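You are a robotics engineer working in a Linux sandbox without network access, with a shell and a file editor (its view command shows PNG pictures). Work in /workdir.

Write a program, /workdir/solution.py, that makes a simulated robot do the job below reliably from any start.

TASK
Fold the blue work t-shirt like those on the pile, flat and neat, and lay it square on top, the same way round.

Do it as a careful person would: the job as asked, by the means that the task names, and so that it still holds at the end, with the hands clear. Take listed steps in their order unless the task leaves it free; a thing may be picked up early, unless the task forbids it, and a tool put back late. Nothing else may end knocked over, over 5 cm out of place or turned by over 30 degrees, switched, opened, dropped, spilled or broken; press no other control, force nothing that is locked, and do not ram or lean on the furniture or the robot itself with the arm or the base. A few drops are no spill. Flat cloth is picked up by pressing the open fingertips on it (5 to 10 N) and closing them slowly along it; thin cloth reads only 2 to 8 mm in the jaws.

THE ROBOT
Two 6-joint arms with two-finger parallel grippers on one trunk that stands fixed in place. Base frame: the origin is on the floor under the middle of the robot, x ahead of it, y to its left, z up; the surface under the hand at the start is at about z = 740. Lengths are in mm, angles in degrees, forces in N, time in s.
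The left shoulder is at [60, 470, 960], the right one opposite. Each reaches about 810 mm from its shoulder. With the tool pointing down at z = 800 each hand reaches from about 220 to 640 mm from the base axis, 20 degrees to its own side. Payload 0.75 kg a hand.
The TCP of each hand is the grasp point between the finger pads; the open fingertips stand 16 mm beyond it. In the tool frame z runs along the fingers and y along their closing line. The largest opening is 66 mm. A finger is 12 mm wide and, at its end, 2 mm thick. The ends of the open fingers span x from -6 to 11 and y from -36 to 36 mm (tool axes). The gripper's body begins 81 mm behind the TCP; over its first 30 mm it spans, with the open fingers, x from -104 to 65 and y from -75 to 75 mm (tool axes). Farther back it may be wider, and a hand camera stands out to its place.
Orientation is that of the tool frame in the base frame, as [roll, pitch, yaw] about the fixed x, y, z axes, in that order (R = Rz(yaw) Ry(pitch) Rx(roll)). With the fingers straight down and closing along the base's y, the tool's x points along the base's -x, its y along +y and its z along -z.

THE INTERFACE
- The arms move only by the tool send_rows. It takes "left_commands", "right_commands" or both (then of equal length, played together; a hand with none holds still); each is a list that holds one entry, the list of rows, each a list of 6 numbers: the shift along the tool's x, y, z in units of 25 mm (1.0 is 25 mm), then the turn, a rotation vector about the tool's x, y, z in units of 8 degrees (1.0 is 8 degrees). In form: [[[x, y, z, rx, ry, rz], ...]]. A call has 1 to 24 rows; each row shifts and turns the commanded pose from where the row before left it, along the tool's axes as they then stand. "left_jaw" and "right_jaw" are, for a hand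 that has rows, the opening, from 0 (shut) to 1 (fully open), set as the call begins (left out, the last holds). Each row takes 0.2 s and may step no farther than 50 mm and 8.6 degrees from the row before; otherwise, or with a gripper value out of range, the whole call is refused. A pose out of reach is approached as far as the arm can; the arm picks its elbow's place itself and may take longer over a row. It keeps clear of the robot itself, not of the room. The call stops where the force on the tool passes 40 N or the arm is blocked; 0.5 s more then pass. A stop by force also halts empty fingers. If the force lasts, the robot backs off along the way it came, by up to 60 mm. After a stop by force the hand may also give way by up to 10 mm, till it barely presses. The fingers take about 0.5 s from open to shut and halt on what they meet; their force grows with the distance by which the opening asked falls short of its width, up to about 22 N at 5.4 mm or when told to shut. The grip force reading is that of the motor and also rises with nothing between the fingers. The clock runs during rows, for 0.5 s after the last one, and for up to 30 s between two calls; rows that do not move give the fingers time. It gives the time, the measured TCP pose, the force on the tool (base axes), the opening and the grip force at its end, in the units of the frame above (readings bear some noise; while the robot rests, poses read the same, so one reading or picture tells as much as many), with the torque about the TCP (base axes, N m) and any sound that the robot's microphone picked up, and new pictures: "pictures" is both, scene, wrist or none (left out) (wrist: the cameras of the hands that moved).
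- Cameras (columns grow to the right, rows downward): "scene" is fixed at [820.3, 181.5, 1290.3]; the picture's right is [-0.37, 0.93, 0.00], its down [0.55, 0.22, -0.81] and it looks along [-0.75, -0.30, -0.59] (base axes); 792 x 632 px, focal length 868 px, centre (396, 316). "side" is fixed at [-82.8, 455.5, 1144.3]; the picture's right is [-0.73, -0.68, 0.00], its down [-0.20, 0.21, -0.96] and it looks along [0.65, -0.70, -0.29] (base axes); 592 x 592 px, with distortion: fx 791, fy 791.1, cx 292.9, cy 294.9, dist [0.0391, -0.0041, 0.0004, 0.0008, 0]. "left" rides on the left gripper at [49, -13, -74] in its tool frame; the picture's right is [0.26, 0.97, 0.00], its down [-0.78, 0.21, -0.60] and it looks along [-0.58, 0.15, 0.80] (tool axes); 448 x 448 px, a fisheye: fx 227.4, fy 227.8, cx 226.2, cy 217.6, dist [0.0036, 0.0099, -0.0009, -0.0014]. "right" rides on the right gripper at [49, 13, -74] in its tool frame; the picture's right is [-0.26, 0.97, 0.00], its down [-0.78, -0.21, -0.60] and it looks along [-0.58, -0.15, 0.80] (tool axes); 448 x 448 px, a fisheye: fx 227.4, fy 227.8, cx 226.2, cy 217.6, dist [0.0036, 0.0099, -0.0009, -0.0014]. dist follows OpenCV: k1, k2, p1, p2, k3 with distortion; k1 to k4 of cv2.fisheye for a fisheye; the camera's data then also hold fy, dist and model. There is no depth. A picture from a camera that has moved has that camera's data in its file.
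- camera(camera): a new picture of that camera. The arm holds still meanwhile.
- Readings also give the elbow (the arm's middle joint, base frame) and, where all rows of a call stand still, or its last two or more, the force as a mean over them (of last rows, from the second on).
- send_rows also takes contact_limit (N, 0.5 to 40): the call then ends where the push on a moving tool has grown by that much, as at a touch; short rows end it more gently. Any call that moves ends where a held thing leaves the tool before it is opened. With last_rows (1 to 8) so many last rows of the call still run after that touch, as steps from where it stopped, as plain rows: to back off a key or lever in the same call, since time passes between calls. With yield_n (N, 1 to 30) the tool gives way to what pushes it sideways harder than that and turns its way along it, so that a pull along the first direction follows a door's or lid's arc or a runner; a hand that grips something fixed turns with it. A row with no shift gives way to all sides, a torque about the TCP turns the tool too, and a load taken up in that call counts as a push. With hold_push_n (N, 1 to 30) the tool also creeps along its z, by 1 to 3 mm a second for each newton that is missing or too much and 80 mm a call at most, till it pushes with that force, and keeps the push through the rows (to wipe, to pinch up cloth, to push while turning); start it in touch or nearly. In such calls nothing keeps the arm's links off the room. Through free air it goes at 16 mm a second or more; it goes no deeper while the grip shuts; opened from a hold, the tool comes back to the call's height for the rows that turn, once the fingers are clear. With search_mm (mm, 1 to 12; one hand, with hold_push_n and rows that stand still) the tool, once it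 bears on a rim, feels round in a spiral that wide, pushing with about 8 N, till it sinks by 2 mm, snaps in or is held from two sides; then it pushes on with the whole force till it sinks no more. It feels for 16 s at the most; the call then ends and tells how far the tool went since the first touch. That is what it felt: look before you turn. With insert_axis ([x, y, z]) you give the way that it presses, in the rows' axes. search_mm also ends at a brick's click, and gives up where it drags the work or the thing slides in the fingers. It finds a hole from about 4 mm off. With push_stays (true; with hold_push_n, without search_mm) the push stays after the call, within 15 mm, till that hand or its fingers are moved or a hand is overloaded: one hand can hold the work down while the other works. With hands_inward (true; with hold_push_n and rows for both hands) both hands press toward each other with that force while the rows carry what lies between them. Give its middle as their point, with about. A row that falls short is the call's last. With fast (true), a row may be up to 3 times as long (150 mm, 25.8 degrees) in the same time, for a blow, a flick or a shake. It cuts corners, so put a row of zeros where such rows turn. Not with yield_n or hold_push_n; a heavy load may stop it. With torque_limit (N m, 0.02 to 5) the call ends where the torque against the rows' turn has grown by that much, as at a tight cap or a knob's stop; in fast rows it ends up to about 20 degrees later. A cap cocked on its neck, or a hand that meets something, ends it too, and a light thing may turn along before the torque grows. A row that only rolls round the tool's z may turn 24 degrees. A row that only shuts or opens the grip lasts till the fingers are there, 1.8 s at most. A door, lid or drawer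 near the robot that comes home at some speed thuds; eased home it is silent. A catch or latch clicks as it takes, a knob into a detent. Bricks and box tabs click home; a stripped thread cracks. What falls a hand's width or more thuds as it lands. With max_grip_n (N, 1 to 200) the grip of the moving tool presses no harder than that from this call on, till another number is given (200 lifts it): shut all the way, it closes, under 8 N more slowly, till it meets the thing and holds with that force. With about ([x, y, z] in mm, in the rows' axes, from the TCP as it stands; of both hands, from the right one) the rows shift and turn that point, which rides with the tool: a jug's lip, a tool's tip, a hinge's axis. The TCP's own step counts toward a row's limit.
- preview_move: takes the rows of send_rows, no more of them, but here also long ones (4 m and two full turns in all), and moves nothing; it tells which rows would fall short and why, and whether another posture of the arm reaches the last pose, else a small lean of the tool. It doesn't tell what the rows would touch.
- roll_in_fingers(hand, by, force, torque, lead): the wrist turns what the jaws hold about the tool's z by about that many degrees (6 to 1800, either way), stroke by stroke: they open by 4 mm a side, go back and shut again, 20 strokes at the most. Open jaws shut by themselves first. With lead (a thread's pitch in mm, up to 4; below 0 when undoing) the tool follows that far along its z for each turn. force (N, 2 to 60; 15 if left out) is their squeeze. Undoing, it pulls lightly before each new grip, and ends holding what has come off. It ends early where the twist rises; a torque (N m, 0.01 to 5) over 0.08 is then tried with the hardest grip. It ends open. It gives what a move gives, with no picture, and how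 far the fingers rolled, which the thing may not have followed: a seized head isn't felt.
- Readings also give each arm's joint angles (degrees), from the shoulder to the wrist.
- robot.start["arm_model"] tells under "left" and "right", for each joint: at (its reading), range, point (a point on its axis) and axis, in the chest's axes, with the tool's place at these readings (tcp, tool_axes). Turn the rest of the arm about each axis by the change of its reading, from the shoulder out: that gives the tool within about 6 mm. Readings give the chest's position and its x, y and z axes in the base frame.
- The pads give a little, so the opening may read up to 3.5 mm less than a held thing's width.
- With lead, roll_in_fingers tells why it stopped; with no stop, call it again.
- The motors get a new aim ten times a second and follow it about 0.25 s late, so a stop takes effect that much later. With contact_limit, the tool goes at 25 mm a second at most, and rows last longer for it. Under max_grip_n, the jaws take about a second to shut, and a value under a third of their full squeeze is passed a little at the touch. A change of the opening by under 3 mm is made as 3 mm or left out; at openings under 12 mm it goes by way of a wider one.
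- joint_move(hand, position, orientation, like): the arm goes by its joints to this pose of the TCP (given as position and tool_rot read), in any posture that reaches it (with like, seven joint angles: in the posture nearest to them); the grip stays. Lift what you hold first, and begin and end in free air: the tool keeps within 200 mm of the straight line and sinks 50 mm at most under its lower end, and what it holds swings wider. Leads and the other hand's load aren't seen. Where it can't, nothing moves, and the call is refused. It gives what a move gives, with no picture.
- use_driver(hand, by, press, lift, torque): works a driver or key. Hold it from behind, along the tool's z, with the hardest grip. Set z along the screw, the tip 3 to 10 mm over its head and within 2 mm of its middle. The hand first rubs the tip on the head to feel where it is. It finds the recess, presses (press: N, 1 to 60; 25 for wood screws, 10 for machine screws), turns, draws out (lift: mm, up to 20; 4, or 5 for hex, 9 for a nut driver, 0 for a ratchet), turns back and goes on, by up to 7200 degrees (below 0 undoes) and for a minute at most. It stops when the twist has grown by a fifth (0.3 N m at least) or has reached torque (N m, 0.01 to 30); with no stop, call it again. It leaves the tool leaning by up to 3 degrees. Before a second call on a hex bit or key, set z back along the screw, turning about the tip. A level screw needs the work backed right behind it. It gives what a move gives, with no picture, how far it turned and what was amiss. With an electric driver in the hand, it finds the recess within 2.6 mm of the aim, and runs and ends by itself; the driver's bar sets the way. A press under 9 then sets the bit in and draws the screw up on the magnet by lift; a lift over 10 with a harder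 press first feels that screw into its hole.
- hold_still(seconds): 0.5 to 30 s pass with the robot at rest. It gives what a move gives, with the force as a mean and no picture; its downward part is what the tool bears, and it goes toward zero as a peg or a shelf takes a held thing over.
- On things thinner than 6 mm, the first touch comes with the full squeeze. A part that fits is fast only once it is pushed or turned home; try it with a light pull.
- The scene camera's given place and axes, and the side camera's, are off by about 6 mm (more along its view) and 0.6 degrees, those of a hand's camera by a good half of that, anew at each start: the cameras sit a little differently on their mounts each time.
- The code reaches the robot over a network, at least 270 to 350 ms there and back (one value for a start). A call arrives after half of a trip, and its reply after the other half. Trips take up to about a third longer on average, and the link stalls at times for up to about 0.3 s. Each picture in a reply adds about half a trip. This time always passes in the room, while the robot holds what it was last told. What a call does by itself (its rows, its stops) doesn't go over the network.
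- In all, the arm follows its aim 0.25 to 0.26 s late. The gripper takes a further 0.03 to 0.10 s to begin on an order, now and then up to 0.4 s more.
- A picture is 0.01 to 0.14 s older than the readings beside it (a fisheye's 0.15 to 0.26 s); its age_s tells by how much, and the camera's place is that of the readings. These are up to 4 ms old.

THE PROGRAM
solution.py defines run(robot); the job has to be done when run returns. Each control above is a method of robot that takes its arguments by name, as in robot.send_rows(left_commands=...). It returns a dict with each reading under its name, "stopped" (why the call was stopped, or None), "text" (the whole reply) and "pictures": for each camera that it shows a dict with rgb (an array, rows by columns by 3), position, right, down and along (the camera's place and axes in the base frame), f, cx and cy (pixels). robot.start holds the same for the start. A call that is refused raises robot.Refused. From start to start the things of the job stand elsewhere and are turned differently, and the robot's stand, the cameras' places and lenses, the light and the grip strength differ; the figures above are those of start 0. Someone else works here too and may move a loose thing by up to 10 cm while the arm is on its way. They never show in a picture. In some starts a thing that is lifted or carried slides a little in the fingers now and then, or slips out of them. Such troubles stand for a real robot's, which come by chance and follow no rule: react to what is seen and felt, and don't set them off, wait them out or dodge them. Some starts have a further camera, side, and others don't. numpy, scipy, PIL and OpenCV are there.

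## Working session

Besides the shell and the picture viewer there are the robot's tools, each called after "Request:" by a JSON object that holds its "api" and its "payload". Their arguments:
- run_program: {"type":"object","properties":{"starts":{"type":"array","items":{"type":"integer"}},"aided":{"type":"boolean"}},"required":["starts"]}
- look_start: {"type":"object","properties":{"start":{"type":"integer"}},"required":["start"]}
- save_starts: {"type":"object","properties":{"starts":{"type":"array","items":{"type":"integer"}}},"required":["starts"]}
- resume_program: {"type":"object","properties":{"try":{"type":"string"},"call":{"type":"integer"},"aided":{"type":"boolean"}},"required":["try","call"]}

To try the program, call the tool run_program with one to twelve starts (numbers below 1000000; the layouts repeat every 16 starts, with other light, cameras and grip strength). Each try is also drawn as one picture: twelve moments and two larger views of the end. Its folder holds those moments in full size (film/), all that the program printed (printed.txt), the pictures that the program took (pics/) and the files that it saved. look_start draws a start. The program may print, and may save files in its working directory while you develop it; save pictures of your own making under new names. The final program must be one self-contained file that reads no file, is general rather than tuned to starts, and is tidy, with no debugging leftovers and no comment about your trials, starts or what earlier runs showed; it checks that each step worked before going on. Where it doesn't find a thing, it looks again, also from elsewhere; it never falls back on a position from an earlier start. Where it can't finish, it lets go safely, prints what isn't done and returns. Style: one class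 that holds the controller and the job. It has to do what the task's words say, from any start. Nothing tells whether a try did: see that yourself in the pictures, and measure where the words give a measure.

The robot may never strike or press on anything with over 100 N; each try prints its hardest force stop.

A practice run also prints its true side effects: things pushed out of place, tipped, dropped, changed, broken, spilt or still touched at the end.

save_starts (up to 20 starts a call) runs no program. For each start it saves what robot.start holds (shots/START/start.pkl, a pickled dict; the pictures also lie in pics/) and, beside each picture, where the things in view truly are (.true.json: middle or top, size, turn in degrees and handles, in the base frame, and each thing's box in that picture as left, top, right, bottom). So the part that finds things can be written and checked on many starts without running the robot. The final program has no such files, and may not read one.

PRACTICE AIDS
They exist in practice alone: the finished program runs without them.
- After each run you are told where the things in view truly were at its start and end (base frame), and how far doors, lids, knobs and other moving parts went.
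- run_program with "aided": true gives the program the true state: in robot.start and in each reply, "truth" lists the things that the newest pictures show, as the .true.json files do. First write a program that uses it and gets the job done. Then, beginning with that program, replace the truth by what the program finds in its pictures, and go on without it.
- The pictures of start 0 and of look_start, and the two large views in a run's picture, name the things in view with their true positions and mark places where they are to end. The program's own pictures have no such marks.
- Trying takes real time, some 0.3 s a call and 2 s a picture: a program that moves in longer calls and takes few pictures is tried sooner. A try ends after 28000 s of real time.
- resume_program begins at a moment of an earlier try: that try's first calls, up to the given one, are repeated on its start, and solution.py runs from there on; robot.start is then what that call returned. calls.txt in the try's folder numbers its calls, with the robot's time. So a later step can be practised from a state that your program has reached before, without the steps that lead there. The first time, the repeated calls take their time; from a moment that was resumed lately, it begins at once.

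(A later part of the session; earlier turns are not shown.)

```bash
cd /workdir; cat dev/job.py
```

```text
    # ---- looking

    def eye_pose(self, hand, xy, yaw):
        """A pose whose camera has a clear view of the table around this point."""
        out = bearing(lifted(xy, 0) - self.shoulder[hand])
        for lean in range(0, 60, 2):
            axes = tool_axes(yaw, lean, out)
            tip = lifted(xy, CLOTH) - 390 * axes[:, 2]
            if self.reachable(hand, tip, axes):
                break
        return tip, axes

    def look(self, poses):
        self.move(poses, hold=2, jaw=1.0, pictures="wrist")
        return self.views()

    def look_down(self, places, yaws=(0, 65)):
        if self.goal[next(iter(places))][1][1, 1] < 0.8:
            yaws = yaws[::-1]
        return [view for yaw in yaws for view in self.look(
            {hand: self.eye_pose(hand, xy, -SIDE[hand] * yaw) for hand, xy in places.items()})]

    def find(self, name, places, near, height, doubt=3, radius=265, without=None, views=()):
        """Measures the garment near the given point, looking from elsewhere until it shows."""
        views = list(views)
        for shift, yaws in (((0, 0), (0, 65)), ((-60, 90), (30, -25)), ((60, -90), (50, -10))):
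            if places:
                views += self.look_down({hand: np.add(xy, shift) for hand, xy in places.items()}, yaws)
            marks = [p for p in self.prints(views, height, doubt) if np.linalg.norm(p[:2] - near) < 220]
            if marks:
                piece = self.piece_at(views, min(marks, key=lambda p: np.linalg.norm(p[:2] - near)), radius, without)
                if piece:
                    piece.views = views
                    return piece
        raise Unfinished(f"I can't make out the {name}")

    def find_folded(self, name, middle, height, hands=HANDS, **options):
        hand = "left" if middle[1] > 0 and "left" in hands else "right"
        return self.find(name, {hand: middle}, middle, height, **options)

    def find_shirt(self, mark):
        """The open or halved shirt, whose print is near this point."""
        places = {"left": mark + [0, 40], "right": mark - [0, 260]}
        shirt = self.find("shirt", places, mark, CLOTH + 3, radius=620, without=self.pile)
        return shirt if shirt.length > 520 else self.by_collar(shirt)

    def survey(self):
        """Finds the shirt and the pile, and learns the arms' and cameras' errors from the pictures."""
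        views = self.views()
        for x, y, z, yaw, lean in ((380, 230, 1090, 0, -8), (500, 200, 980, 45, 10), (380, 250, 920, 75, 0),
                                   (560, 230, 920, -10, 15), (440, 450, 1110, 0, 0)):
            views += self.look({h: (np.array([x, SIDE[h] * y - 30, z]), tool_axes(-SIDE[h] * yaw, lean)) for h in HANDS})
        for x, y in ((400, 330), (560, 560), (330, 620), (None, None)):
            marks = sorted(self.prints(views, TABLE + 20, 10), key=lambda p: abs(p[1]))
            if len(marks) >= 2:
                break
            if x is None:
                raise Unfinished("I can't find both the shirt and the pile")
            views += self.look_down({hand: (x, SIDE[hand] * y) for hand in HANDS})
        shirt, pile = marks[0][:2], marks[1][:2]
        way, apart = unit(shirt - pile), np.linalg.norm(shirt - pile)
        self.calibrate(views, lambda xy: np.abs((xy - pile) @ way - (apart + 460) / 2) < (apart + 140) / 2)
        self.pile = self.topmost = self.find_folded("pile", pile, TABLE + 30, doubt=20, views=views)
        return self.find("shirt", None, shirt, CLOTH, radius=620, without=self.pile, views=views)

    # ---- handling cloth

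    def pinch(self, spots, yaw, surface=CLOTH, leans=(0,), thickness=THINNEST, mark=None):
        """Presses the open fingertips on the cloth at these spots and closes them, if the print is still at its mark."""
        hands, drift = list(spots), {hand: 0.0 for hand in spots}

        def over(height):
            return {h: (poses[h][0] + UP * (self.level[h] + rim[h] + height) - drift[h], poses[h][1]) for h in hands}

        for lean in leans:
            poses = {hand: self.pinch_pose(hand, spots[hand], yaw, surface, lean) for hand in hands}
            if all(poses.values()):
                rim = {hand: 8.5 * abs(axes[2, 0]) for hand, (_, axes) in poses.items()}
                if self.is_clear(over(80), over(-14)):
                    break
        else:
            raise Unfinished("the shirt lies out of reach")
        self.move(over(80), jaw=1.0, pictures=None if mark is None else "wrist")
        if mark is not None:
            shifts = [np.linalg.norm(p[:2] - mark) for p in self.prints(self.views(), surface, 3)]
            self.note("lean", lean=lean, shifts=shifts, snap=False)
            if shifts and 30 < min(shifts) < 160:
                raise Missed("the shirt keeps being moved")
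        for push, least in ((8, thickness), (10, thickness), (12, THINNEST)):
            self.descend(over(26), jaw=1.0)
            drift = {h: (self.tip_pose(h)[0] - self.goal[h][0]) * [1, 1, 0] for h in poses}
            self.move(over(-4), step=14)
            for _ in range(3):
                lack = {h: np.clip((push - self.reading[h + "_wrist_force"][2]) / 1.2, 0, 5) for h in hands}
                if max(lack.values()) < 1.2:
                    break
                self.move({h: (self.goal[h][0] - UP * lack[h], self.goal[h][1]) for h in hands})
            if surface == CLOTH:
                self.level.update({h: np.clip(self.tip_pose(h)[0][2] - rim[h] - CLOTH, -8, 8) for h in hands})
            self.move(self.shifted(hands, 0), hold=1, jaw=0, max_grip_n=GRIP)
            for hand in hands:
                self.goal[hand] = lifted(self.goal[hand][0] + drift[hand], surface), self.goal[hand][1]
            hands = [hand for hand in hands if not self.holds(hand, least)]
            if not hands:
                return
            self.move(self.shifted(hands, -2 * UP), jaw=1.0)
            self.move(over(45))
        raise Missed("the fingers don't catch the cloth")

    def holds(self, hand, least=THINNEST):
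        return least < self.reading[hand + "_gripper_width"] < 15

    def carry(self, legs, step, failure=Unfinished):
        if not self.move(*legs, step=step):
            raise failure("the arms were stopped while they carried the shirt")
        if not all(self.holds(hand) for hand in legs[0]):
            raise failure("the shirt slipped from the fingers")

    def release(self, hands, away=(0, 0), opening=0.3):
        away = lifted(away, 0)
        self.move(self.shifted(hands, 0), jaw=opening)
        self.move(self.shifted(hands, 8 * away + 10 * UP), self.shifted(hands, 12 * away + 70 * UP), step=25)

    def let_go(self):
        """Lowers whatever the hands still hold, opens them and lifts them clear."""
        holding = [hand for hand in HANDS if self.holds(hand)]
        if holding:
            self.move({h: (self.goal[h][0] - UP * max(self.goal[h][0][2] - TABLE - 90, 0), self.goal[h][1]) for h in holding})
            self.release(holding)
        self.move({h: (self.goal[h][0] + UP * max(TABLE + 150 - self.goal[h][0][2], 0), self.goal[h][1]) for h in HANDS}, jaw=1.0)

    def rest(self, hands=HANDS):
        self.move({hand: self.rest_pose(hand) for hand in hands})

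    @staticmethod
    def rest_pose(hand):
        return np.array([380.0, 380.0 * SIDE[hand], 1080.0]), tool_axes()

    # ---- sliding the pile

    def push_pile(self, middle, angle, hands):
        """Pushes the pile by one side along a bend toward this place, and returns how far it should have gone.

        A push ends early where the bend changes, the arm's reach ends, or the place is near enough for a last look.
        """
        pile = self.pile
        way = middle - pile.middle
        side = 90 * np.sign(way @ heading(angle + 90))
        length = np.linalg.norm(way)
        askew = (bearing(way) - pile.angle - side + 180) % 360 - 180
        last_turn = np.clip(angle - pile.angle, -BEND * length, BEND * length)
        bow = np.clip(6 * askew - 3 * last_turn, abs(last_turn) - BEND * length, BEND * length - abs(last_turn))
        shares = np.linspace(0, 1, int(length / 16) + 2)
        facings = pile.angle + side + last_turn * shares + bow * shares * (1 - shares)
        levers = FRICTION_RADIUS ** 2 * np.radians(last_turn + bow * (1 - 2 * shares)) / length
        track = np.vstack([[0, 0], np.cumsum(heading((facings[1:] + facings[:-1]) / 2).T, 0)])
        track = pile.middle + track * (way @ heading(angle + side)) / (track[-1] @ heading(angle + side))
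        count = np.sum((np.abs(levers - levers[0]) < 50) & ((length < 250) | (length * (1 - shares) > 130)))
        count = max(count, min(len(track), 7))
        lever = levers[:count].mean()

        def pose(hand, i, back=0.0, height=0.0):
            tip = track[i] - (pile.width / 2 + 6 + back) * heading(facings[i]) + lever * heading(facings[i] - 90)
            return lifted(tip, TABLE + 13 + self.level[hand] + height), tool_axes(facings[i], self.V["plean"], facings[i])

        def strain(hand, i, back=0.0):
            return self.limits(hand, *self.motor_pose(hand, *pose(hand, i, back)))[0]

        def pushing(i, back=0.0):
            """Joint friction leaves an arm that draws in lower than one that reaches out."""
            reach = [np.linalg.norm(pose(hand, i, b)[0] - self.shoulder[hand]) for b in (40, 0)]
            return pose(hand, i, back, self.V["ff"] * np.clip((reach[0] - reach[1]) / 8, 0, 1))

        hand = min(hands, key=lambda h: max(strain(h, 0, 28), strain(h, min(5, count - 1))))
        last = max(i for i in range(count) if i == 0 or strain(hand, i) < 25)
        self.move({h: pose(h, 0, 28, 130) if h == hand else self.rest_pose(h) for h in hands}, jaw=1.0)
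        self.descend({hand: pose(hand, 0, 28)}, step=30)
        self.follow({hand: [pushing(0, 14)] + [pushing(i) for i in range(last + 1)]}, hold=1)
        away = -lifted(heading(facings[last]), 0)
        self.move(self.shifted([hand], 30 * away + 8 * UP), self.shifted([hand], 45 * away + 130 * UP), step=30)
        self.note("pushed", snap=False, hand=hand, last=(last, len(track)), lever=round(lever), bow=round(bow / 4), expect=track[last], angle=round(facings[last] - side, 1))
        return track[last] - pile.middle

    def find_pile(self, shift, hands):
        """Follows the pile by the print on its top."""
        seen = self.find_folded("pile", self.topmost.mark + shift, self.topmost.top, hands)
        self.pile, self.topmost = self.carried_with(self.pile, self.topmost, seen), seen
        self.note("pile", snap=False, middle=self.pile.middle, angle=round(self.pile.angle, 1))

    def slide_pile(self, middle, angle, hands):
        way = np.sign(middle[1] - self.pile.middle[1])
        for _ in range(6):
            if (middle[1] - self.pile.middle[1]) * way < 10:
                break
            self.find_pile(self.push_pile(middle, angle, hands), hands)
        if np.linalg.norm(middle - self.pile.middle) > 45:
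            raise Unfinished("the pile doesn't slide to its place")

    # ---- the steps of the job

    def draw_within_reach(self, shirt):
        """Draws the open shirt along by its neck until both hands can take it by the waist."""
        shift = self.V["shift_y"] - self.spot(shirt, self.pile.low, 0)[1]
        if shift < 25:
            return shirt
        self.rest(["right"])
        self.pinch({"left": self.spot(shirt, self.V["neck"], 0)}, shirt.angle - 90 + self.V["neck_yaw"], mark=shirt.mark)
        end = np.array([self.V["shift_x"], shift - self.V["gain"], self.level["left"]])
        self.carry([self.shifted(["left"], s) for s in (22 * UP, end + 22 * UP, end)], 25, Missed)
        self.release(["left"], opening=1.0)
        return self.find_shirt(shirt.mark + [0, shift])

    def fold_across(self, shirt):
        """Hangs the shirt by its waist and lays it down with the hem half under the collar half."""
        line = self.pile.low - self.V["fold"]
        seam = self.extent(shirt, 1, line - 40, line + 40)[0]
        hem = [self.extent(shirt, 0, right - 25, right + 25)[0] for right in (-150, 0, 100)]
        spots = {"right": self.spot(shirt, line + hem[0] - hem[1], seam + self.V["near_in"]),
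                 "left": self.spot(shirt, line + hem[2] - hem[1], self.V["far_at"])}
        spots["right"][0] = max(spots["right"][0], FRONT + 8)
        self.note("spots", hem=hem, seam=seam, spots=spots, snap=False)
        self.pinch(spots, shirt.angle - 90, leans=(10, 0), mark=shirt.mark)
        grips = dict(self.goal)
        span = self.V["span"] - (spots["right"] - self.spot(shirt, 0, seam + self.V["near_in"])) @ shirt.right
        hang, start, top = self.pile.length - 10, spots["right"][1], 250

        def held(y, high):
            return {"right": self.pitched("right", np.array([FRONT, y, CLOTH + high]), grips["right"][1], 0),
                    "left": (np.array([FRONT + span, y, CLOTH + high]), grips["left"][1])}

        self.carry([self.shifted(HANDS, 40 * UP)], 30, Missed)
        self.carry([held(start + 25, 110), held(top - 70, hang + 20), held(top, hang + 28)], 30)
        end = top - hang - self.V["drag"]
        self.carry([held(top - 15, hang - 15), held(end + self.V["late"], 45), held(end, 16)], 24)
        self.release(HANDS, (0, -1))
        shirt = self.find_shirt(np.array([FRONT + 190, end + 140]))
        if abs(shirt.length - self.pile.length) > 45:
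            raise Unfinished("the cross fold hasn't come out")
        return shirt

    def take_by_side(self, shirt):
        """Pinches the halved shirt at both ends of the line of its near side fold."""
        line = -self.pile.width / 2 + self.V["line"]
        low = self.extent(shirt, 0, line - 10, line + 40)[0]
        span = max(shirt.high - self.V["shoulder"] - low - 22, 236)
        spots = {"right": self.spot(shirt, low + 22, line), "left": self.spot(shirt, low + 22 + span, line)}
        self.pinch(spots, shirt.angle, CLOTH + 3, leans=(25, 17, 9), thickness=4.5, mark=shirt.mark)
        hold = SimpleNamespace(start=spots["right"], angle=shirt.angle, span=span, middle=(shirt.high - low) / 2 - 22,
                               axes={hand: turn(UP, -shirt.angle) @ self.goal[hand][1] for hand in HANDS})
        self.carry([self.held(hold, hold.start, hold.angle, CLOTH + 25)], 24, Missed)
        return hold

    def held(self, hold, start, angle, height):
        """Both hands' poses with the held line at this height, running from this point toward this bearing."""
        tips = {"right": start, "left": start + hold.span * heading(angle)}
        return {h: (lifted(tips[h], height + self.level[h]), turn(UP, angle) @ hold.axes[h]) for h in HANDS}

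    def draw_aside(self, hold):
        """Draws the shirt to the left, out of the pile's way; the right hand lets go and the left one keeps its hold."""
        end, hold.angle = np.array(self.V["end"], float), self.V["end_angle"]
        self.carry([self.held(hold, end + self.V["via"], hold.angle, CLOTH + 25), self.held(hold, end, hold.angle, CLOTH + 14)], 24)
        self.move(self.shifted(["right"], -14 * UP), hold=1)
        hold.start = self.tip_pose("right")[0][:2]
        self.release(["right"], opening=1.0)

    def fold_sides(self, hold):
        """Hangs the halved shirt by one fold line and lays it on the pile so that both sides end underneath."""
        self.pinch({"right": hold.start}, hold.angle, CLOTH + 3, leans=(25, 17, 9), thickness=4.5)
        hold.axes["right"] = turn(UP, -hold.angle) @ self.goal["right"][1]
        hold.span += self.V["taut"]
        pile = self.pile
        up = (pile.low + pile.high) / 2 - hold.middle + self.V["dup"]

        def held(start, angle, height):
            return {h: self.pitched(h, *pose, angle) for h, pose in self.held(hold, start, angle, height).items()}

        def above(right, height, twist):
            """The held line over the pile; the twist sets its collar end so much farther left."""
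            return held(self.spot(pile, up, right), pile.angle + bearing((hold.span, twist)), pile.top + 8 + height)

        near, far, wide = pile.sides[0] + self.V["dnear"], pile.sides[1] + self.V["dx"], pile.width + self.V["dz"]
        tw, tw2, dip = self.V["twist"], self.V["twist2"], self.V["dip"]
        self.carry([held(hold.start + [15, 0], hold.angle, CLOTH + 70),
                    held(hold.start + [15, -20], hold.angle - 5, CLOTH + 330),
                    held(hold.start + [0, -60], (hold.angle + pile.angle) / 2, CLOTH + 500),
                    above(far - 210, wide + 205, tw2)], 32)
        self.carry([above(far - 184, wide + 175, tw2), above(far, wide, tw), above(far, wide - dip, tw)], 22)
        self.carry([above(far - 110, wide - 110 - dip / 3, (tw + tw2) / 2), above(near + 30, 42, tw2), above(near, 18, tw2)], 22)
        self.release(HANDS, -pile.right)
        self.move(self.shifted(["left"], 80 * UP), {"left": self.rest_pose("left")})

    def pat_flat(self):
        """Presses the side folds down with the open fingertips."""
        pile, legs = self.pile, []
        left, right = pile.sides + (35, -35)
        for up, across in ((pile.low + 65, left), (pile.low + 65, right), (pile.low + 160, right), (pile.low + 255, right)):
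            tip = self.spot(pile, up, across)
            axes = tool_axes(90, 12, bearing(lifted(tip, 0) - self.shoulder["right"]))
            legs += [{"right": (lifted(tip, pile.top + self.level["right"] + height), axes)} for height in (95, 30, 8, 8, 95)]
        self.move(*legs, step=30, jaw=1.0)

    def check_fold(self):
        """Measures the folded shirt against the pile beneath it, and returns what is amiss."""
        pile = self.pile
        shirt = self.topmost = self.find_folded("folded shirt", pile.mark, pile.top + 22, doubt=8)
        outline = (shirt.area - pile.mark) @ np.array([pile.up, pile.right]).T
        beyond = np.r_[[pile.low, pile.sides[0]] - outline.min(0), outline.max(0) - [pile.high, pile.sides[1]]]
        offset = (shirt.mark - pile.mark) @ np.array([pile.up, pile.right]).T
        self.note("checked", snap=False, beyond=beyond, offset=offset, turn=round(shirt.tri - pile.angle, 1))
        return [fault for fault, found in (
            ("the shirt sticks out past the pile", beyond.max() > 25),
            ("the shirt doesn't lie square on the pile", np.abs(offset).max() > 25 or abs(shirt.tri - pile.angle) > 10)) if found]

    def surely(self, step, shirt):
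        """Does a step, and begins it anew from a fresh look where the shirt has moved or escapes the fingers."""
        for _ in range(2):
            try:
                return step(shirt)
            except Missed:
                self.let_go()
                shirt = self.find_shirt(shirt.mark)
        return step(shirt)

    def fold_onto_pile(self):
        shirt = self.surely(self.draw_within_reach, self.survey())
        shirt = self.surely(self.fold_across, shirt)
        hold = self.surely(self.take_by_side, shirt)
        self.draw_aside(hold)
        self.find_pile(0, ["right"])
        self.home = self.pile
        self.slide_pile(np.array([self.V["pile_x"], hold.start[1] - self.V["gap"]]), 0.0, ["right"])
        self.fold_sides(hold)
        if self.V["peek"]: self.find_folded("unpatted shirt", self.pile.mark, self.pile.top + 22, doubt=8)
        self.pat_flat()
        return self.check_fold()

    def put_pile_back(self):
        if self.home is not None:
            self.slide_pile(self.home.middle, self.home.angle, HANDS)
        self.rest()

    def work(self):
        faults = []
        for part in (self.fold_onto_pile, self.put_pile_back):
            try:
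                faults += part() or []
            except (Unfinished, self.robot.Refused) as error:
                faults.append(str(error))
                self.let_go()
                self.rest()
        print("Not done: " + "; ".join(faults) if faults else "The shirt lies folded on the pile.")
```

```bash
cd /workdir; cat dev/core.py
```

```text
from types import SimpleNamespace

import cv2
import numpy as np
from scipy import ndimage
from scipy.spatial import cKDTree
from scipy.spatial.transform import Rotation, Slerp

HANDS = ("left", "right")
SIDE = {"left": 1.0, "right": -1.0}
UP = np.array([0.0, 0.0, 1.0])
TABLE = 740.0
CLOTH = TABLE + 2.0
TIP = np.array([2.5, 0.0, 16.0])
UPPER_ARM, FOREARM, HAND = 305.9, 300.0, 199.7
REACH = 586.0
GRIP = 25.0
FRONT = 262.0
THINNEST = 1.3
BEND = 0.25
FRICTION_RADIUS = 125.0
CELL = 2.5
GRID = np.stack(np.meshgrid(np.arange(170, 930, CELL), np.arange(-900, 640, CELL), indexing="ij"), -1)


def unit(v):
    v = np.asarray(v, float)
    return v / (np.linalg.norm(v, axis=-1, keepdims=True) + 1e-12)


def turn(axis, degrees):
    return Rotation.from_rotvec(np.asarray(axis, float) * np.radians(degrees)).as_matrix()


def bearing(v):
    return float(np.degrees(np.arctan2(v[1], v[0])))


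def heading(degrees):
    return np.array([np.cos(np.radians(degrees)), np.sin(np.radians(degrees))])


def lifted(xy, z):
    return np.array([xy[0], xy[1], z], float)


def tool_axes(yaw=0.0, lean=0.0, toward=0.0):
    """Fingers down, turned by yaw, then leant so that they point toward the given bearing."""
    return turn(lifted(heading(toward - 90), 0), lean) @ turn(UP, yaw) @ np.diag([-1.0, 1.0, -1.0])


class Unfinished(Exception):
    """A step of the job can't be done."""


class Missed(Unfinished):
    """The shirt wasn't caught, but still lies so that the step can begin anew."""


class ShirtFolder:
    def __init__(self, robot):
        self.robot = robot
        self.reading = robot.start
        self.shoulder = {h: np.array([60.0, 470.0 * SIDE[h], 960.0]) for h in HANDS}
        self.joint_error = {h: np.zeros(6) for h in HANDS}
        self.mount_error = {c: np.zeros(6) for c in (*HANDS, "scene", "side")}
        self.aim = {h: self.read_pose(h) for h in HANDS}
        self.goal = {h: self.tip_pose(h) for h in HANDS}
        self.level = {h: 0.0 for h in HANDS}
        self.adrift = set()
        self.pile = self.topmost = self.home = None

    # ---- kinematics

    def read_pose(self, hand):
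        axes = Rotation.from_euler("xyz", self.reading[hand + "_tool_rot"], degrees=True).as_matrix()
        return np.array(self.reading[hand + "_position"], float), axes

    def joint_lines(self, hand, tcp, axes):
        """Direction of, and a point on, each joint's axis for this tool pose (elbow up)."""
        shoulder = self.shoulder[hand]
        wrist = tcp - HAND * axes[:, 2]
        span = min(np.linalg.norm(wrist - shoulder), UPPER_ARM + FOREARM - 0.1)
        out = unit(wrist - shoulder)
        across = unit(np.cross(UP, out))
        along = (span ** 2 + UPPER_ARM ** 2 - FOREARM ** 2) / (2 * span)
        elbow = shoulder + along * out + np.sqrt(UPPER_ARM ** 2 - along ** 2) * np.cross(out, across)
        forearm = unit(wrist - elbow)
        return [(UP, shoulder), (across, shoulder), (across, elbow), (forearm, wrist),
                (unit(np.cross(forearm, axes[:, 2])), wrist), (axes[:, 2], wrist)]

    @staticmethod
    def displaced(lines, errors, position, axes):
        for (axis, point), error in zip(lines[::-1], errors[::-1]):
            rotation = turn(axis, error)
            position, axes = point + rotation @ (position - point), rotation @ axes
        return position, axes

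    def true_tip(self, hand, tcp, axes):
        return self.displaced(self.joint_lines(hand, tcp, axes), self.joint_error[hand], tcp + axes @ TIP, axes)

    def tip_pose(self, hand):
        return self.true_tip(hand, *self.read_pose(hand))

    def motor_pose(self, hand, tip, axes):
        """The pose to command so that the fingertips truly come to this one."""
        tcp, rot = tip - axes @ TIP, axes
        for _ in range(3):
            rot = axes @ self.true_tip(hand, tcp, rot)[1].T @ rot
            tcp = tcp + tip - self.true_tip(hand, tcp, rot)[0]
        return tcp, rot

    def limits(self, hand, tcp, axes):
        """By how much a commanded pose overstretches the arm, and by how much it leaves the wrist too straight."""
        lines = self.joint_lines(hand, tcp, axes)
        across, elbow, forearm, wrist = lines[1][0], lines[2][1], *lines[3]
        rise = np.degrees(np.arcsin((elbow[2] - self.shoulder[hand][2]) / UPPER_ARM))
        bend = np.degrees(np.arctan2(np.cross(forearm, axes[:, 2]) @ across, forearm @ axes[:, 2]))
        stretch = np.linalg.norm(wrist - self.shoulder[hand]) - REACH
        return max(stretch, 3 * (11.5 - rise), 2 * (bend - 118)), 12 - bend

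    def reachable(self, hand, tip, axes):
        return max(self.limits(hand, *self.motor_pose(hand, tip, axes))) <= 0

    def within_reach(self, hand, tip, axes):
        """The command for this pose, with the tool leant, and at last drawn in, as far as the arm needs."""
        out = unit((tip - self.shoulder[hand]) * [1, 1, 0])
        outward, inward = turn(np.cross(out, UP), 0.5), turn(np.cross(out, UP), -0.5)
        for _ in range(3):
            tcp, rot = self.motor_pose(hand, tip, axes)
            point = tcp + rot @ TIP
            for tries in range(400):
                stretch, straight = self.limits(hand, point - rot @ TIP, rot)
                if stretch <= 0 and straight <= 0:
                    break
                if stretch > 0 and straight > -1:
                    point = point - 2 * unit(point - self.shoulder[hand])
                else:
                    rot = (outward if stretch > 0 else inward) @ rot
            if tries < 3:
                break
            axes = self.true_tip(hand, point - rot @ TIP, rot)[1]
        return point - rot @ TIP, rot

    def pitched(self, hand, tip, axes, line):
        """This pose with the tool turned about the level line of this bearing, no more than the arm's reach asks for."""
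        hinge = lifted(heading(line), 0)
        hinge *= np.sign(np.cross(hinge, axes[:, 2]) @ ((tip - self.shoulder[hand]) * [1, 1, 0]))
        options = []
        for pitch in range(0, 76, 3):
            pose = tip, turn(hinge, pitch) @ axes
            options.append((self.limits(hand, *self.motor_pose(hand, *pose))[0], pitch, pose))
            if options[-1][0] < -8:
                break
        return min(options)[2]

    def pinch_pose(self, hand, xy, yaw, height, least_lean):
        """Fingertips level on this point, leaning as nearly toward the given bearing as the arm's reach allows."""
        radial = bearing(lifted(xy, 0) - self.shoulder[hand])
        tip = lifted(xy, height - 14)
        for share in np.linspace(0, 1, 9):
            toward = yaw + share * (radial - yaw)
            for lean in (*np.arange(least_lean, 28 + 20 * share, 2.0), *np.arange(least_lean - 2, -1, -2.0)):
                axes = tool_axes(toward, lean, toward)
                if self.reachable(hand, tip, axes) and self.reachable(hand, tip + 50 * UP, axes):
                    return lifted(xy, height), axes
        return None

    # ---- motion

    def follow(self, paths, jaw=None, hold=0, pictures=None, **options):
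        """Plays true fingertip poses, one list a hand and all equally long, a row each."""
        aims = {h: [self.aim[h]] + [self.within_reach(h, *pose) for pose in path] for h, path in paths.items()}
        steps = {h: [self.aim[h]] for h in paths}
        for i in range(len(next(iter(paths.values())))):
            count = max(self.rows_needed(a[i], a[i + 1], 49.0) for a in aims.values())
            for hand, a in aims.items():
                steps[hand] += self.between(a[i], a[i + 1], count)
        rows = {hand: self.rows(poses) + [[0.0] * 6] * hold for hand, poses in steps.items()}
        for hand, poses in steps.items():
            self.aim[hand], self.goal[hand] = poses[-1], paths[hand][-1]
        total = len(next(iter(rows.values())))
        for first in range(0, total, 24):
            call = dict(options)
            for hand in paths:
                call[hand + "_commands"] = [rows[hand][first:first + 24]]
                if jaw is not None:
                    call[hand + "_jaw"] = jaw
            if pictures and first + 24 >= total:
                call["pictures"] = pictures
            self.reading = self.robot.send_rows(**call)
            if self.reading["stopped"] or "out of reach" in self.reading["text"]:
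                for hand in paths:
                    self.aim[hand], self.goal[hand] = self.read_pose(hand), self.tip_pose(hand)
                self.adrift |= set(paths)
                return False
        return True

    def is_clear(self, *legs):
        """Whether the arms can go through these poses without meeting each other or the trunk."""
        call = {hand + "_commands": [self.rows([self.aim[hand]] + [self.within_reach(hand, *leg[hand]) for leg in legs])]
                for hand in legs[0]}
        return "fall short" not in self.robot.preview_move(**call)["text"]

    @staticmethod
    def rows(poses):
        return [np.r_[r.T @ (q - p) / 25, Rotation.from_matrix(r.T @ s).as_rotvec(degrees=True) / 8].round(5).tolist()
                for (p, r), (q, s) in zip(poses, poses[1:])]

    @staticmethod
    def rows_needed(a, b, step, spin=8.4):
        angle = np.degrees(Rotation.from_matrix(a[1].T @ b[1]).magnitude())
        return max(1, int(np.ceil(max(np.linalg.norm(b[0] - a[0]) / step, angle / spin))))

    @staticmethod
    def between(a, b, count):
        shares = np.arange(1, count + 1) / count
        axes = Slerp([0, 1], Rotation.from_matrix([a[1], b[1]]))(shares).as_matrix()
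        return [(a[0] + (b[0] - a[0]) * s, r) for s, r in zip(shares, axes)]

    def move(self, *legs, step=42.0, **options):
        """Goes straight through the given poses; each leg is a dict from hand to pose."""
        paths = {hand: [] for hand in legs[0]}
        at = {hand: self.goal[hand] for hand in paths}
        for leg in legs:
            count = max(self.rows_needed(at[h], leg[h], step, 7.8) for h in paths)
            for hand in paths:
                paths[hand] += self.between(at[hand], leg[hand], count)
            at = leg
        return self.follow(paths, **options)

    def descend(self, poses, **options):
        """Comes down through free air, where a hand that was stopped earlier can tell its commanded pose anew."""
        if self.move(poses, **options) and self.adrift & set(poses):
            for hand in self.adrift & set(poses):
                tcp, axes = self.read_pose(hand)
                self.aim[hand] = tcp - 4 * UP, self.aim[hand][1]
            self.adrift -= set(poses)
            self.move(poses)

    def shifted(self, hands, shift):
        return {h: (self.goal[h][0] + shift, self.goal[h][1]) for h in hands}

    # ---- pictures

    @staticmethod
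    def rays(picture, pixels):
        a = (pixels[:, 0] - picture["cx"]) / picture["f"]
        b = (pixels[:, 1] - picture["cy"]) / picture.get("fy", picture["f"])
        k = picture.get("dist")
        if picture.get("model") == "fisheye":
            radius = np.hypot(a, b) + 1e-9
            angle = radius
            for _ in range(5):
                angle = radius / np.polyval([k[3], k[2], k[1], k[0], 1], angle ** 2)
            return np.stack([np.sin(angle) * a / radius, np.sin(angle) * b / radius, np.cos(angle)], 1)
        if k is not None and len(a):
            a, b = cv2.undistortPoints(np.stack([a, b], 1)[:, None], np.eye(3), np.array(k, float))[:, 0].T
        return unit(np.stack([a, b, np.ones_like(a)], 1))

    def views(self):
        """The pictures of the last reply, each with what is needed to place its camera."""
        found = []
        for name, picture in self.reading["pictures"].items():
            view = dict(name=name, picture=picture, play=np.zeros(6), origin=np.array(picture["position"], float),
                        axes=np.array([picture["right"], picture["down"], picture["along"]], float).T)
            view["colours"] = self.colours(picture)
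            if name in HANDS:
                view["lines"] = self.joint_lines(name, *self.read_pose(name))
            if view["colours"]:
                found.append(view)
        return found

    def camera_pose(self, view):
        error = self.mount_error[view["name"]]
        origin, axes = view["origin"] + view["axes"] @ error[:3], view["axes"] @ turn(error[3:], 1.0)
        if "lines" in view:
            return self.displaced(view["lines"], self.joint_error[view["name"]] + view["play"], origin, axes)
        return origin, axes

    def on_plane(self, view, rays, height=CLOTH):
        origin, axes = self.camera_pose(view)
        d = rays @ axes.T
        return origin[:2] + d[:, :2] * ((height - origin[2]) / np.minimum(d[:, 2], -1e-3))[:, None]

    def pixels(self, view, points):
        """Where points of the room lie in a hand camera's picture."""
        picture = view["picture"]
        origin, axes = self.camera_pose(view)
        x, y, z = np.moveaxis((points - origin) @ axes, -1, 0)
        radius = np.hypot(x, y) + 1e-9
        angle = np.arctan2(radius, z)
        scale = angle * np.polyval([*picture["dist"][::-1], 1], angle ** 2) / radius
        return picture["cx"] + picture["f"] * scale * x, picture["cy"] + picture["fy"] * scale * y

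    @staticmethod
    def colours(picture):
        """How much each pixel is cloth rather than table, and print rather than cloth; None if no cloth shows."""
        image = cv2.GaussianBlur(picture["rgb"].astype("f4"), (0, 0), 0.8)
        red, green, blue = image.transpose(2, 0, 1)
        total = red + green + blue + 30
        inside = np.zeros(red.shape, bool)
        inside[3:-3, 3:-3] = True
        if picture.get("model") == "fisheye":
            v, u = np.indices(red.shape)
            inside &= np.hypot(u - picture["cx"], v - picture["cy"]) < 238
        blueness, yellowness = blue - red, (red + green) / 2 - blue
        sure = (blueness / total > 0.12) & (blue > 70) & inside
        if sure.sum() < 200:
            return None
        cloth = np.median(image[sure], 0)
        light = (blueness / total < 0.03) & (green > 1.15 * cloth[1]) & inside
        if light.sum() < 200:
            return None
        table = np.median(image[light], 0)
        shirt = (blueness / total > 0.09) & (blue > 0.4 * cloth[2])
        tint = (green - blue) / total
        yellow = (tint > np.median(tint[light]) + 0.035) & (red > 110)
        labels = ndimage.label(yellow)[0]
        surrounded = ndimage.grey_closing(shirt, size=(61, 1)) | ndimage.grey_closing(shirt, size=(1, 61))
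        yellow &= (np.bincount(labels.ravel(), surrounded.ravel()) > 0.6 * np.bincount(labels.ravel()))[labels]
        low = (cloth[0] + cloth[1]) / 2 - cloth[2]
        high = np.median(yellowness[yellow & inside]) if (yellow & inside).sum() > 30 else np.inf
        vivid = ndimage.binary_dilation(-tint > 0.55 * np.median(-tint[sure]))
        return SimpleNamespace(
            cloth=(blueness - table[2] + table[0]) / (cloth[2] - cloth[0] - table[2] + table[0]), vivid=vivid,
            print=(yellowness - low) / (high - low) * ndimage.binary_dilation(yellow, iterations=2),
            blue=shirt, table=(green > 0.72 * table[1]) & (blueness / total < 0.04) & ~yellow,
            dark=(blue < 0.6 * cloth[2]) & (red < 0.45 * table[0]) & (blueness / total < 0.09), inside=inside)

    @staticmethod
    def edges(colours):
        """Sub-pixel points on the cloth's outline (kind 0) and the print's (kind 1), with outward normals."""

        def at(field, points):
            return ndimage.map_coordinates(field.astype("f4"), points.T[::-1], order=1, mode="nearest")

        found = [(np.zeros(0), np.zeros((0, 2)), np.zeros((0, 2)))]
        for kind, field in enumerate((colours.cloth, colours.print)):
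            contours = cv2.findContours((field > 0.5).astype("u1"), cv2.RETR_EXTERNAL, cv2.CHAIN_APPROX_NONE)[0]
            contours = [c[:, 0] for c in contours if len(c) > 40]
            if not contours:
                continue
            points = np.vstack(contours)[::3].astype(float)
            dv, du = np.gradient(cv2.GaussianBlur(field, (0, 0), 1.5))
            normals = -unit(np.stack([at(du, points), at(dv, points)], 1))
            profile = np.stack([at(field, points + normals * s) for s in np.arange(-4, 4.1, 0.5)], 1)
            high, low = profile[:, :2].mean(1, keepdims=True), profile[:, -2:].mean(1, keepdims=True)
            points += normals * (np.clip((profile - low) / (high - low + 1e-6), 0, 1).sum(1, keepdims=True) / 2 - 4.25)
            outer, inner = points + 4 * normals, points - 4 * normals
            good = at(colours.inside, outer) * at(colours.inside, inner) > 0.99
            good &= (at(colours.blue, outer) if kind else at(colours.table, outer) * at(colours.blue, inner)) > 0.9
            found.append((np.full(good.sum(), kind), points[good], normals[good]))
        return tuple(np.concatenate(part) for part in zip(*found))

    def calibrate(self, views, wanted):
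        """Fits the joints' zero errors and the cameras' mounts so that all views show the shirt in one place."""
        used = []
        for view in views:
            kind, pixels, normals = self.edges(view["colours"])
            rays = self.rays(view["picture"], pixels)
            xy = self.on_plane(view, rays)
            keep = (rays @ view["axes"][2] < -0.35) & wanted(xy)
            if keep.sum() > 15:
                pixels, normals = pixels[keep], normals[keep]
                steps = (0, normals[:, ::-1] * [1, -1], normals)
                used.append((view, kind[keep], [self.rays(view["picture"], pixels + s) for s in steps]))
        unknowns = [(self.joint_error[h], i, s) for h in HANDS for i, s in enumerate((0.8, 0.6, 0.7, 3, 3, 3))]
        for name, error in self.mount_error.items():
            spread = (2, 2, 2, 0.25, 0.25, 0.25) if name in HANDS else (3.5, 3.5, 6, 0.35, 0.35, 0.35)
            unknowns += [(error, i, s) for i, s in enumerate(spread)]
        unknowns += [(v["play"], i, 0.25) for v, _, _ in used if "lines" in v for i in (3, 4, 5)]
        firmness = np.array([s for _, _, s in unknowns], float) ** -2
        for gate in (60, 45, 30, 20, 12, 8, 6, 5):
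            seen = []
            for view, kind, (rays, along, outward) in used:
                xy = self.on_plane(view, rays)
                normals = unit(self.on_plane(view, along) - xy)[:, ::-1] * [1, -1]
                pixel = np.sum(normals * (self.on_plane(view, outward) - xy), 1)
                normals *= np.sign(pixel)[:, None]
                slope = np.zeros((len(xy), 2, len(unknowns)))
                own = (self.joint_error.get(view["name"]), self.mount_error[view["name"]], view["play"])
                for k, (array, i, _) in enumerate(unknowns):
                    if any(array is a for a in own):
                        array[i] += 1e-3
                        slope[:, :, k] = (self.on_plane(view, rays) - xy) / 1e-3
                        array[i] -= 1e-3
                keys = np.c_[xy, normals * gate * 1.2, kind * 1000]
                seen.append((xy, normals, 0.5 + 0.3 * pixel ** 2, slope, keys, cKDTree(keys)))
            matrix, push = np.diag(firmness), -firmness * [a[i] for a, i, _ in unknowns]
            gaps = []
            for first in seen:
                for second in seen:
                    if first is second:
                        continue
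                    distance, j = second[5].query(first[4], distance_upper_bound=gate + 3)
                    i = np.flatnonzero(np.isfinite(distance))
                    j = j[i]
                    gap = np.sum((first[0][i] - second[0][j]) * second[1][j], 1)
                    rows = np.einsum("na,nak->nk", second[1][j], first[3][i] - second[3][j])
                    noise = first[2][i] + second[2][j]
                    weight = 1 / (noise * (1 + gap ** 2 / (noise + (gate / 4) ** 2)) * 3 * len(seen))
                    matrix += (rows.T * weight) @ rows
                    push -= (rows.T * weight) @ gap
                    gaps.append(gap)
            for (array, i, _), change in zip(unknowns, np.linalg.solve(matrix, push)):
                array[i] += change
        self.goal = {h: self.true_tip(h, *self.aim[h]) for h in HANDS}
        gaps = np.concatenate(gaps)
        return len(gaps), np.median(np.abs(gaps))
```

```bash
cd /workdir; cat dev/see.py dev/devx.py; cat dev/build.sh; ls runs | tail -12
```

```text
    # ---- finding the shirts

    def prints_in(self, view):
        """The ray through the middle of each whole chest print in a picture."""
        colours = view["colours"]
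        labels = ndimage.label(ndimage.binary_fill_holes(ndimage.binary_closing(colours.print > 0.5)))[0]
        found = []
        for label in np.flatnonzero(np.bincount(labels.ravel())[1:] > 40) + 1:
            blob = labels == label
            ring = ndimage.binary_dilation(blob, iterations=4) & ~ndimage.binary_dilation(blob)
            rays = self.rays(view["picture"], np.argwhere(blob)[:, ::-1].astype(float))
            hull = cv2.moments(cv2.convexHull(self.on_plane(view, rays).astype("f4")))
            if colours.inside[ring].all() and colours.dark[ring].mean() < 0.02 and 1500 < hull["m00"] < 7500:
                middle = lifted(np.array([hull["m10"], hull["m01"]]) / hull["m00"], CLOTH)
                found.append(unit(middle - self.camera_pose(view)[0]))
        return found

    def prints(self, views, height, doubt):
        """The places of the chest prints, whose height is known to within the given doubt."""
        groups = []
        for view in (v for v in views if v["name"] in HANDS):
            origin = self.camera_pose(view)[0]
            for ray in (r for r in self.prints_in(view) if r[2] < -0.5):
                spot = origin + ray * (height - origin[2]) / ray[2]
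                group = next((g for g in groups if np.linalg.norm(g[0][2] - spot) < 150), None)
                if group is None:
                    groups.append(group := [])
                group.append((origin, ray, spot))
        places = []
        for group in groups:
            matrix, push = np.outer(UP, UP) * (2 / doubt) ** 2, height * UP * (2 / doubt) ** 2
            for origin, ray, _ in group:
                across = (np.eye(3) - np.outer(ray, ray)) * ray[2] ** 2
                matrix, push = matrix + across, push + across @ origin
            places.append(np.linalg.solve(matrix, push))
        return places

    def top_view(self, views, height):
        """The cloth and the prints on a grid at this height, each cell from the steepest clear views."""
        points = np.dstack([GRID, np.full(GRID.shape[:2], height)])
        total = np.zeros(points.shape)
        for view in (v for v in views if v["name"] in HANDS):
            colours = view["colours"]
            hidden = ndimage.binary_dilation(ndimage.binary_opening(colours.dark, iterations=2), iterations=3)
            layers = np.dstack([colours.cloth * colours.vivid * ~hidden, colours.print, colours.inside * np.where(hidden, 0.01, 1)])
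            u, v = self.pixels(view, points)
            layers = cv2.remap(layers.astype("f4"), u.astype("f4"), v.astype("f4"), cv2.INTER_LINEAR)
            weight = layers[..., 2] ** 4 * unit(self.camera_pose(view)[0] - points)[..., 2] ** 14
            total += np.dstack([layers[..., 0], layers[..., 1], np.ones_like(weight)]) * weight[..., None]
        return total[..., 0] / (total[..., 2] + 1e-60) > 0.5, total[..., 1] / (total[..., 2] + 1e-60) > 0.5

    def piece_at(self, views, place, radius, without=None):
        """The garment whose print is at this place: its axes, and its outline measured from the print."""
        cloth, yellow = self.top_view(views, (place[2] + max(CLOTH, place[2] - 16)) / 2)
        distance = np.linalg.norm(GRID - place[:2], axis=-1)
        yellow = ndimage.binary_fill_holes(yellow & (distance < 90))
        cloth = ndimage.binary_fill_holes(cloth | (distance < 90)) & (distance < radius)
        if without is not None:
            cloth &= ~self.covers(without, GRID, 8)
        labels = ndimage.label(ndimage.binary_opening(cloth, iterations=3))[0]
        mask = (labels == labels.flat[np.argmin(distance)]) & (labels > 0)
        mask = ndimage.binary_dilation(mask, iterations=3) & cloth
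        if yellow.sum() < 100 or mask.sum() * CELL ** 2 < 50000:
            return None
        rim = GRID[mask & ~ndimage.binary_erosion(mask)]

        def straightness(angle):
            spread = [rim @ heading(angle + quarter) for quarter in (0, 90)]
            counts = [np.bincount(((s - s.min()) * 2).astype(int)).astype(float) for s in spread]
            return sum(np.sum(ndimage.gaussian_filter1d(c, 5, mode="constant") ** 2) for c in counts)

        angle = max(np.arange(0, 90, 2.0), key=straightness)
        angle = max(angle + np.arange(-2, 2.1, 0.2), key=straightness)
        quarters = angle + np.arange(-180, 180, 90)
        chest = place[:2] - GRID[mask].mean(0)
        triangle = GRID[yellow] @ [1, 1j]
        points_to = np.angle(np.sum((triangle - triangle.mean()) ** 3))
        if np.linalg.norm(chest) > 80:
            angle = max(quarters, key=lambda a: chest @ heading(a))
        else:
            angle = max(quarters, key=lambda a: np.cos(points_to - 3 * np.radians(a)))
        tri = angle + (np.degrees(points_to) / 3 - angle + 60) % 120 - 60
        return self.measured(SimpleNamespace(mark=place[:2], top=place[2], tri=tri, area=GRID[mask]), angle)

    def measured(self, piece, angle):
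        piece.angle, piece.up, piece.right = angle, heading(angle), heading(angle - 90)
        piece.cells = (piece.area - piece.mark) @ np.array([piece.up, piece.right]).T
        middle = piece.cells[np.abs(piece.cells[:, 1]) < 120]
        piece.low, piece.high = self.extent(piece, 0, -100, 100)[0], np.percentile(middle[:, 0], 99.97) + 2
        piece.sides = self.extent(piece, 1, piece.low + 30, piece.high - 70)
        piece.length, piece.width = piece.high - piece.low, np.ptp(piece.sides)
        piece.middle = self.spot(piece, (piece.low + piece.high) / 2, piece.sides.mean())
        return piece

    def by_collar(self, piece):
        """The same garment with its axis taken from the print and, if that shows, from the middle of the collar."""
        piece = self.measured(piece, piece.tri)
        tips = []
        for side in (-1, 1):
            cells = piece.cells[np.abs(piece.cells[:, 1] - 75 * side) < 55]
            tips.append(cells[cells[:, 0] > cells[:, 0].max() - 4].mean(0))
        up, right = np.mean(tips, 0)
        self.note("collar", tips=tips, snap=False)
        if 130 < np.linalg.norm(tips[0] - tips[1]) < 175 and 175 < up < 225:
            return self.measured(piece, piece.angle - 0.6 * bearing((up, right)))
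        return piece

    def carried_with(self, pile, before, now):
        """The pile after a print that lies on it has gone from one pose to another."""
        change = now.tri - before.tri
        mark = now.mark + turn(UP, change)[:2, :2] @ (pile.mark - before.mark)
        angle = pile.angle + change
        pile = SimpleNamespace(**vars(pile) | dict(mark=mark, angle=angle, up=heading(angle), right=heading(angle - 90)))
        pile.middle = self.spot(pile, (pile.low + pile.high) / 2, pile.sides.mean())
        return pile

    @staticmethod
    def extent(piece, axis, low, high):
        """The outline's usual least and greatest value on one axis (0 up, 1 right), within a band on the other."""
        band = np.floor((piece.cells[:, 1 - axis] - low) / (2 * CELL)).astype(int)
        rows = [piece.cells[band == i, axis] for i in range(int((high - low) / (2 * CELL)))]
        ends = [(row.min() - CELL / 2, row.max() + CELL / 2) for row in rows if len(row)]
        return np.median(ends, 0) if ends else np.zeros(2)

    @staticmethod
    def spot(piece, up, right):
        return piece.mark + up * piece.up + right * piece.right

    @staticmethod
    def covers(piece, points, margin):
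        offset = points - piece.middle
        return ((np.abs(offset @ piece.up) < piece.length / 2 + margin)
                & (np.abs(offset @ piece.right) < piece.width / 2 + margin))


import pickle, time, traceback
np.set_printoptions(precision=1, suppress=True, linewidth=190)
LAYOUT={(392, 142, 976): 0, (282, 63, 1076): 1, (272, 99, 1072): 2, (332, 117, 991): 3, (380, 174, 985): 4, (287, 29, 1045): 5, (286, 34, 1048): 6, (344, 77, 1038): 7, (349, 229, 1038): 8, (330, 126, 1036): 9, (318, 154, 1026): 10, (340, 91, 975): 11, (325, 138, 1028): 12, (326, 262, 1072): 13, (332, 120, 1018): 14, (336, 105, 1024): 15}
class Counted:
    def __init__(s,r): s.r=r; s.n=0; s.start=r.start; s.Refused=r.Refused
    def __getattr__(s,k):
        f=getattr(s.r,k)
        def g(**a): s.n+=1; return f(**a)
        return g
class Dev(ShirtFolder):
    def __init__(s,robot):
        s.logf=open('log.txt','w'); s.recs=[]; s.truth={}; s.snaps=True; s.cams=set(robot.start['pictures'])|{'scene'}
        super().__init__(Counted(robot))
        p=np.array(robot.start['left_position']); s.lay=LAYOUT[min(LAYOUT,key=lambda k:np.linalg.norm(p-k))]
        s.note_truth()
    def say(s,*a): print(*a,file=s.logf,flush=True)
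    def note_truth(s,r=None):
        T=(r or s.reading).get('truth') or []; T=T['things'] if isinstance(T,dict) else T
        for t in T: s.truth['shirt' if 'work' in t['name'] else 'upper' if t['centre'][2]>760 else 'lower']={k:t[k] for k in t if k not in ('name','box')}|dict(t=s.reading['clock'])
    def stack_names(s): return '/'.join([f.name for f in traceback.extract_stack() if f.name in STEPS][-2:])
    def follow(s,paths,**k):
        ok=super().follow(paths,**k); r=s.reading; s.note_truth()
        extra=[l for l in r['text'].split('\n') if not l.startswith(('clock','left_','right_','chest','left joints allow','right joints allow','pictures','truth'))]
        if any(extra): s.say('   TEXT',' | '.join(extra)[:900])
        for h in paths:
            p,R=s.tip_pose(h); g,G=s.goal[h]
            s.say(f"{s.stack_names():24s} #{s.robot.n} t={r['clock']:.1f} {h[0]} tip={p} err={p-g} lean={np.degrees(np.arccos(-R[2,2])):.0f} F={np.array(r[h+'_wrist_force'])} w={r[h+'_gripper_width']} g={r[h+'_gripper_force']} q={np.array(r[h+'_joint angles']).round()[[1,3,4,5,6]]} {r['stopped'] or ''}")
        return ok
    def keep(s,tag,views,piece=None):
        out=[]
        for v in views:
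            o,A=s.camera_pose(v); c=dict(v['picture']); c.update(position=o,right=A[:,0],down=A[:,1],along=A[:,2]); out.append((v['name'],c))
        s.recs.append((tag,out,dict(s.truth,piece=piece and s.plain(piece)))); pickle.dump(s.recs,open('recs.pkl','wb'))
    @staticmethod
    def plain(p): return {k:np.round(v,2).tolist() for k,v in vars(p).items() if k not in ('cells','views','area')}
    def state(s,tag,**pieces):
        s.say('STATE',tag,repr(dict(call=s.robot.n,t=s.reading['clock'],joint_error={k:v.round(3).tolist() for k,v in s.joint_error.items()},mount_error={k:v.round(3).tolist() for k,v in s.mount_error.items()},level={h:float(v) for h,v in s.level.items()},pile=s.pile and s.plain(s.pile),lay=s.lay,aim={h:(s.aim[h][0].round(2).tolist(),s.aim[h][1].round(6).tolist()) for h in HANDS},pieces={k:s.plain(p) for k,p in pieces.items()})))
    def restore(s,S):
        mk=lambda d: SimpleNamespace(**{k:np.array(v) if isinstance(v,list) else v for k,v in d.items()})
        for k in ('joint_error','mount_error'): setattr(s,k,{h:np.array(v) for h,v in S[k].items()})
        s.level=S['level']; s.pile=mk(S['pile']); s.lay=S['lay']; s.robot.n=S['call']
        s.aim={h:(np.array(p),Rotation.from_matrix(R).as_matrix()) for h,(p,R) in S['aim'].items()}; s.goal={h:s.true_tip(h,*s.aim[h]) for h in HANDS}
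        return {k:mk(v) for k,v in S['pieces'].items()}
    def find(s,name,*a,**k):
        t=time.process_time(); p=super().find(name,*a,**k); tag=s.stack_names()+':'+name
        s.say(f"FOUND {tag} mark={p.mark} top={p.top:.1f} ang={p.angle:.1f} tri={p.tri:.1f} low={p.low:.0f} high={p.high:.0f} sides={p.sides} L={p.length:.0f} W={p.width:.0f} mid={p.middle} cpu={time.process_time()-t:.1f}")
        for k,v in s.truth.items(): s.say('TRUTH',k,v)
        s.keep(tag,p.views[-4:] if a[0] else p.views,p); s.state(tag,last=p); return p
    def calibrate(s,*a):
        r=super().calibrate(*a); s.say('cal',r,s.joint_error); return r
    def peek(s,tag,xy):
        V=s.look({'right':s.eye_pose('right',xy,40)}); s.keep('peek '+tag,V)
    def note(s,tag,snap=True,**k):
        s.say('NOTE',tag,k)
        if s.snaps and snap:
            for c in ('scene','side'):
                if c in s.cams:
                    r=s.robot.camera(camera=c); s.note_truth(r); s.recs.append(('snap '+s.stack_names()+' '+tag,[(c,r['pictures'][c])],dict(s.truth)))
            pickle.dump(s.recs,open('recs.pkl','wb'))
            for k,v in s.truth.items(): s.say('TRUTH',k,v)
STEPS=('survey','draw_within_reach','take_by_side','draw_aside','fold_across','fold_sides','pat_flat','check_fold','put_pile_back','let_go','push_pile','slide_pile','pinch','release','look')
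BASE=dict(plean=18,ff=6,fold=3,near_in=42,far_at=100,span=338,drag=45,late=45,neck=125,neck_yaw=90,shift_x=10,shift_y=50,gain=18,line=-4,shoulder=95,taut=10,dup=0,dnear=17,dx=17,dz=3,twist=42,twist2=14,dip=30,pile_x=409,gap=186,end=(283,145),via=(20,0),end_angle=84,peek=True)
cd /workdir; cat dev/core.py dev/see.py dev/job.py dev/devx.py dev/$1.py > solution.py
017_start4
017_start5
017_start7
017_start8
018_start0
018_start1
018_start12
018_start13
018_start4
018_start5
018_start7
018_start8
```

```bash
cd /workdir; sh dev/build.sh e13; timeout 500 python3 dev/fake.py 13 5 | tail -5
```

```text
The shirt lies folded on the pile.
calls 72 clock 202
The shirt lies folded on the pile.
calls 89 clock 247
```

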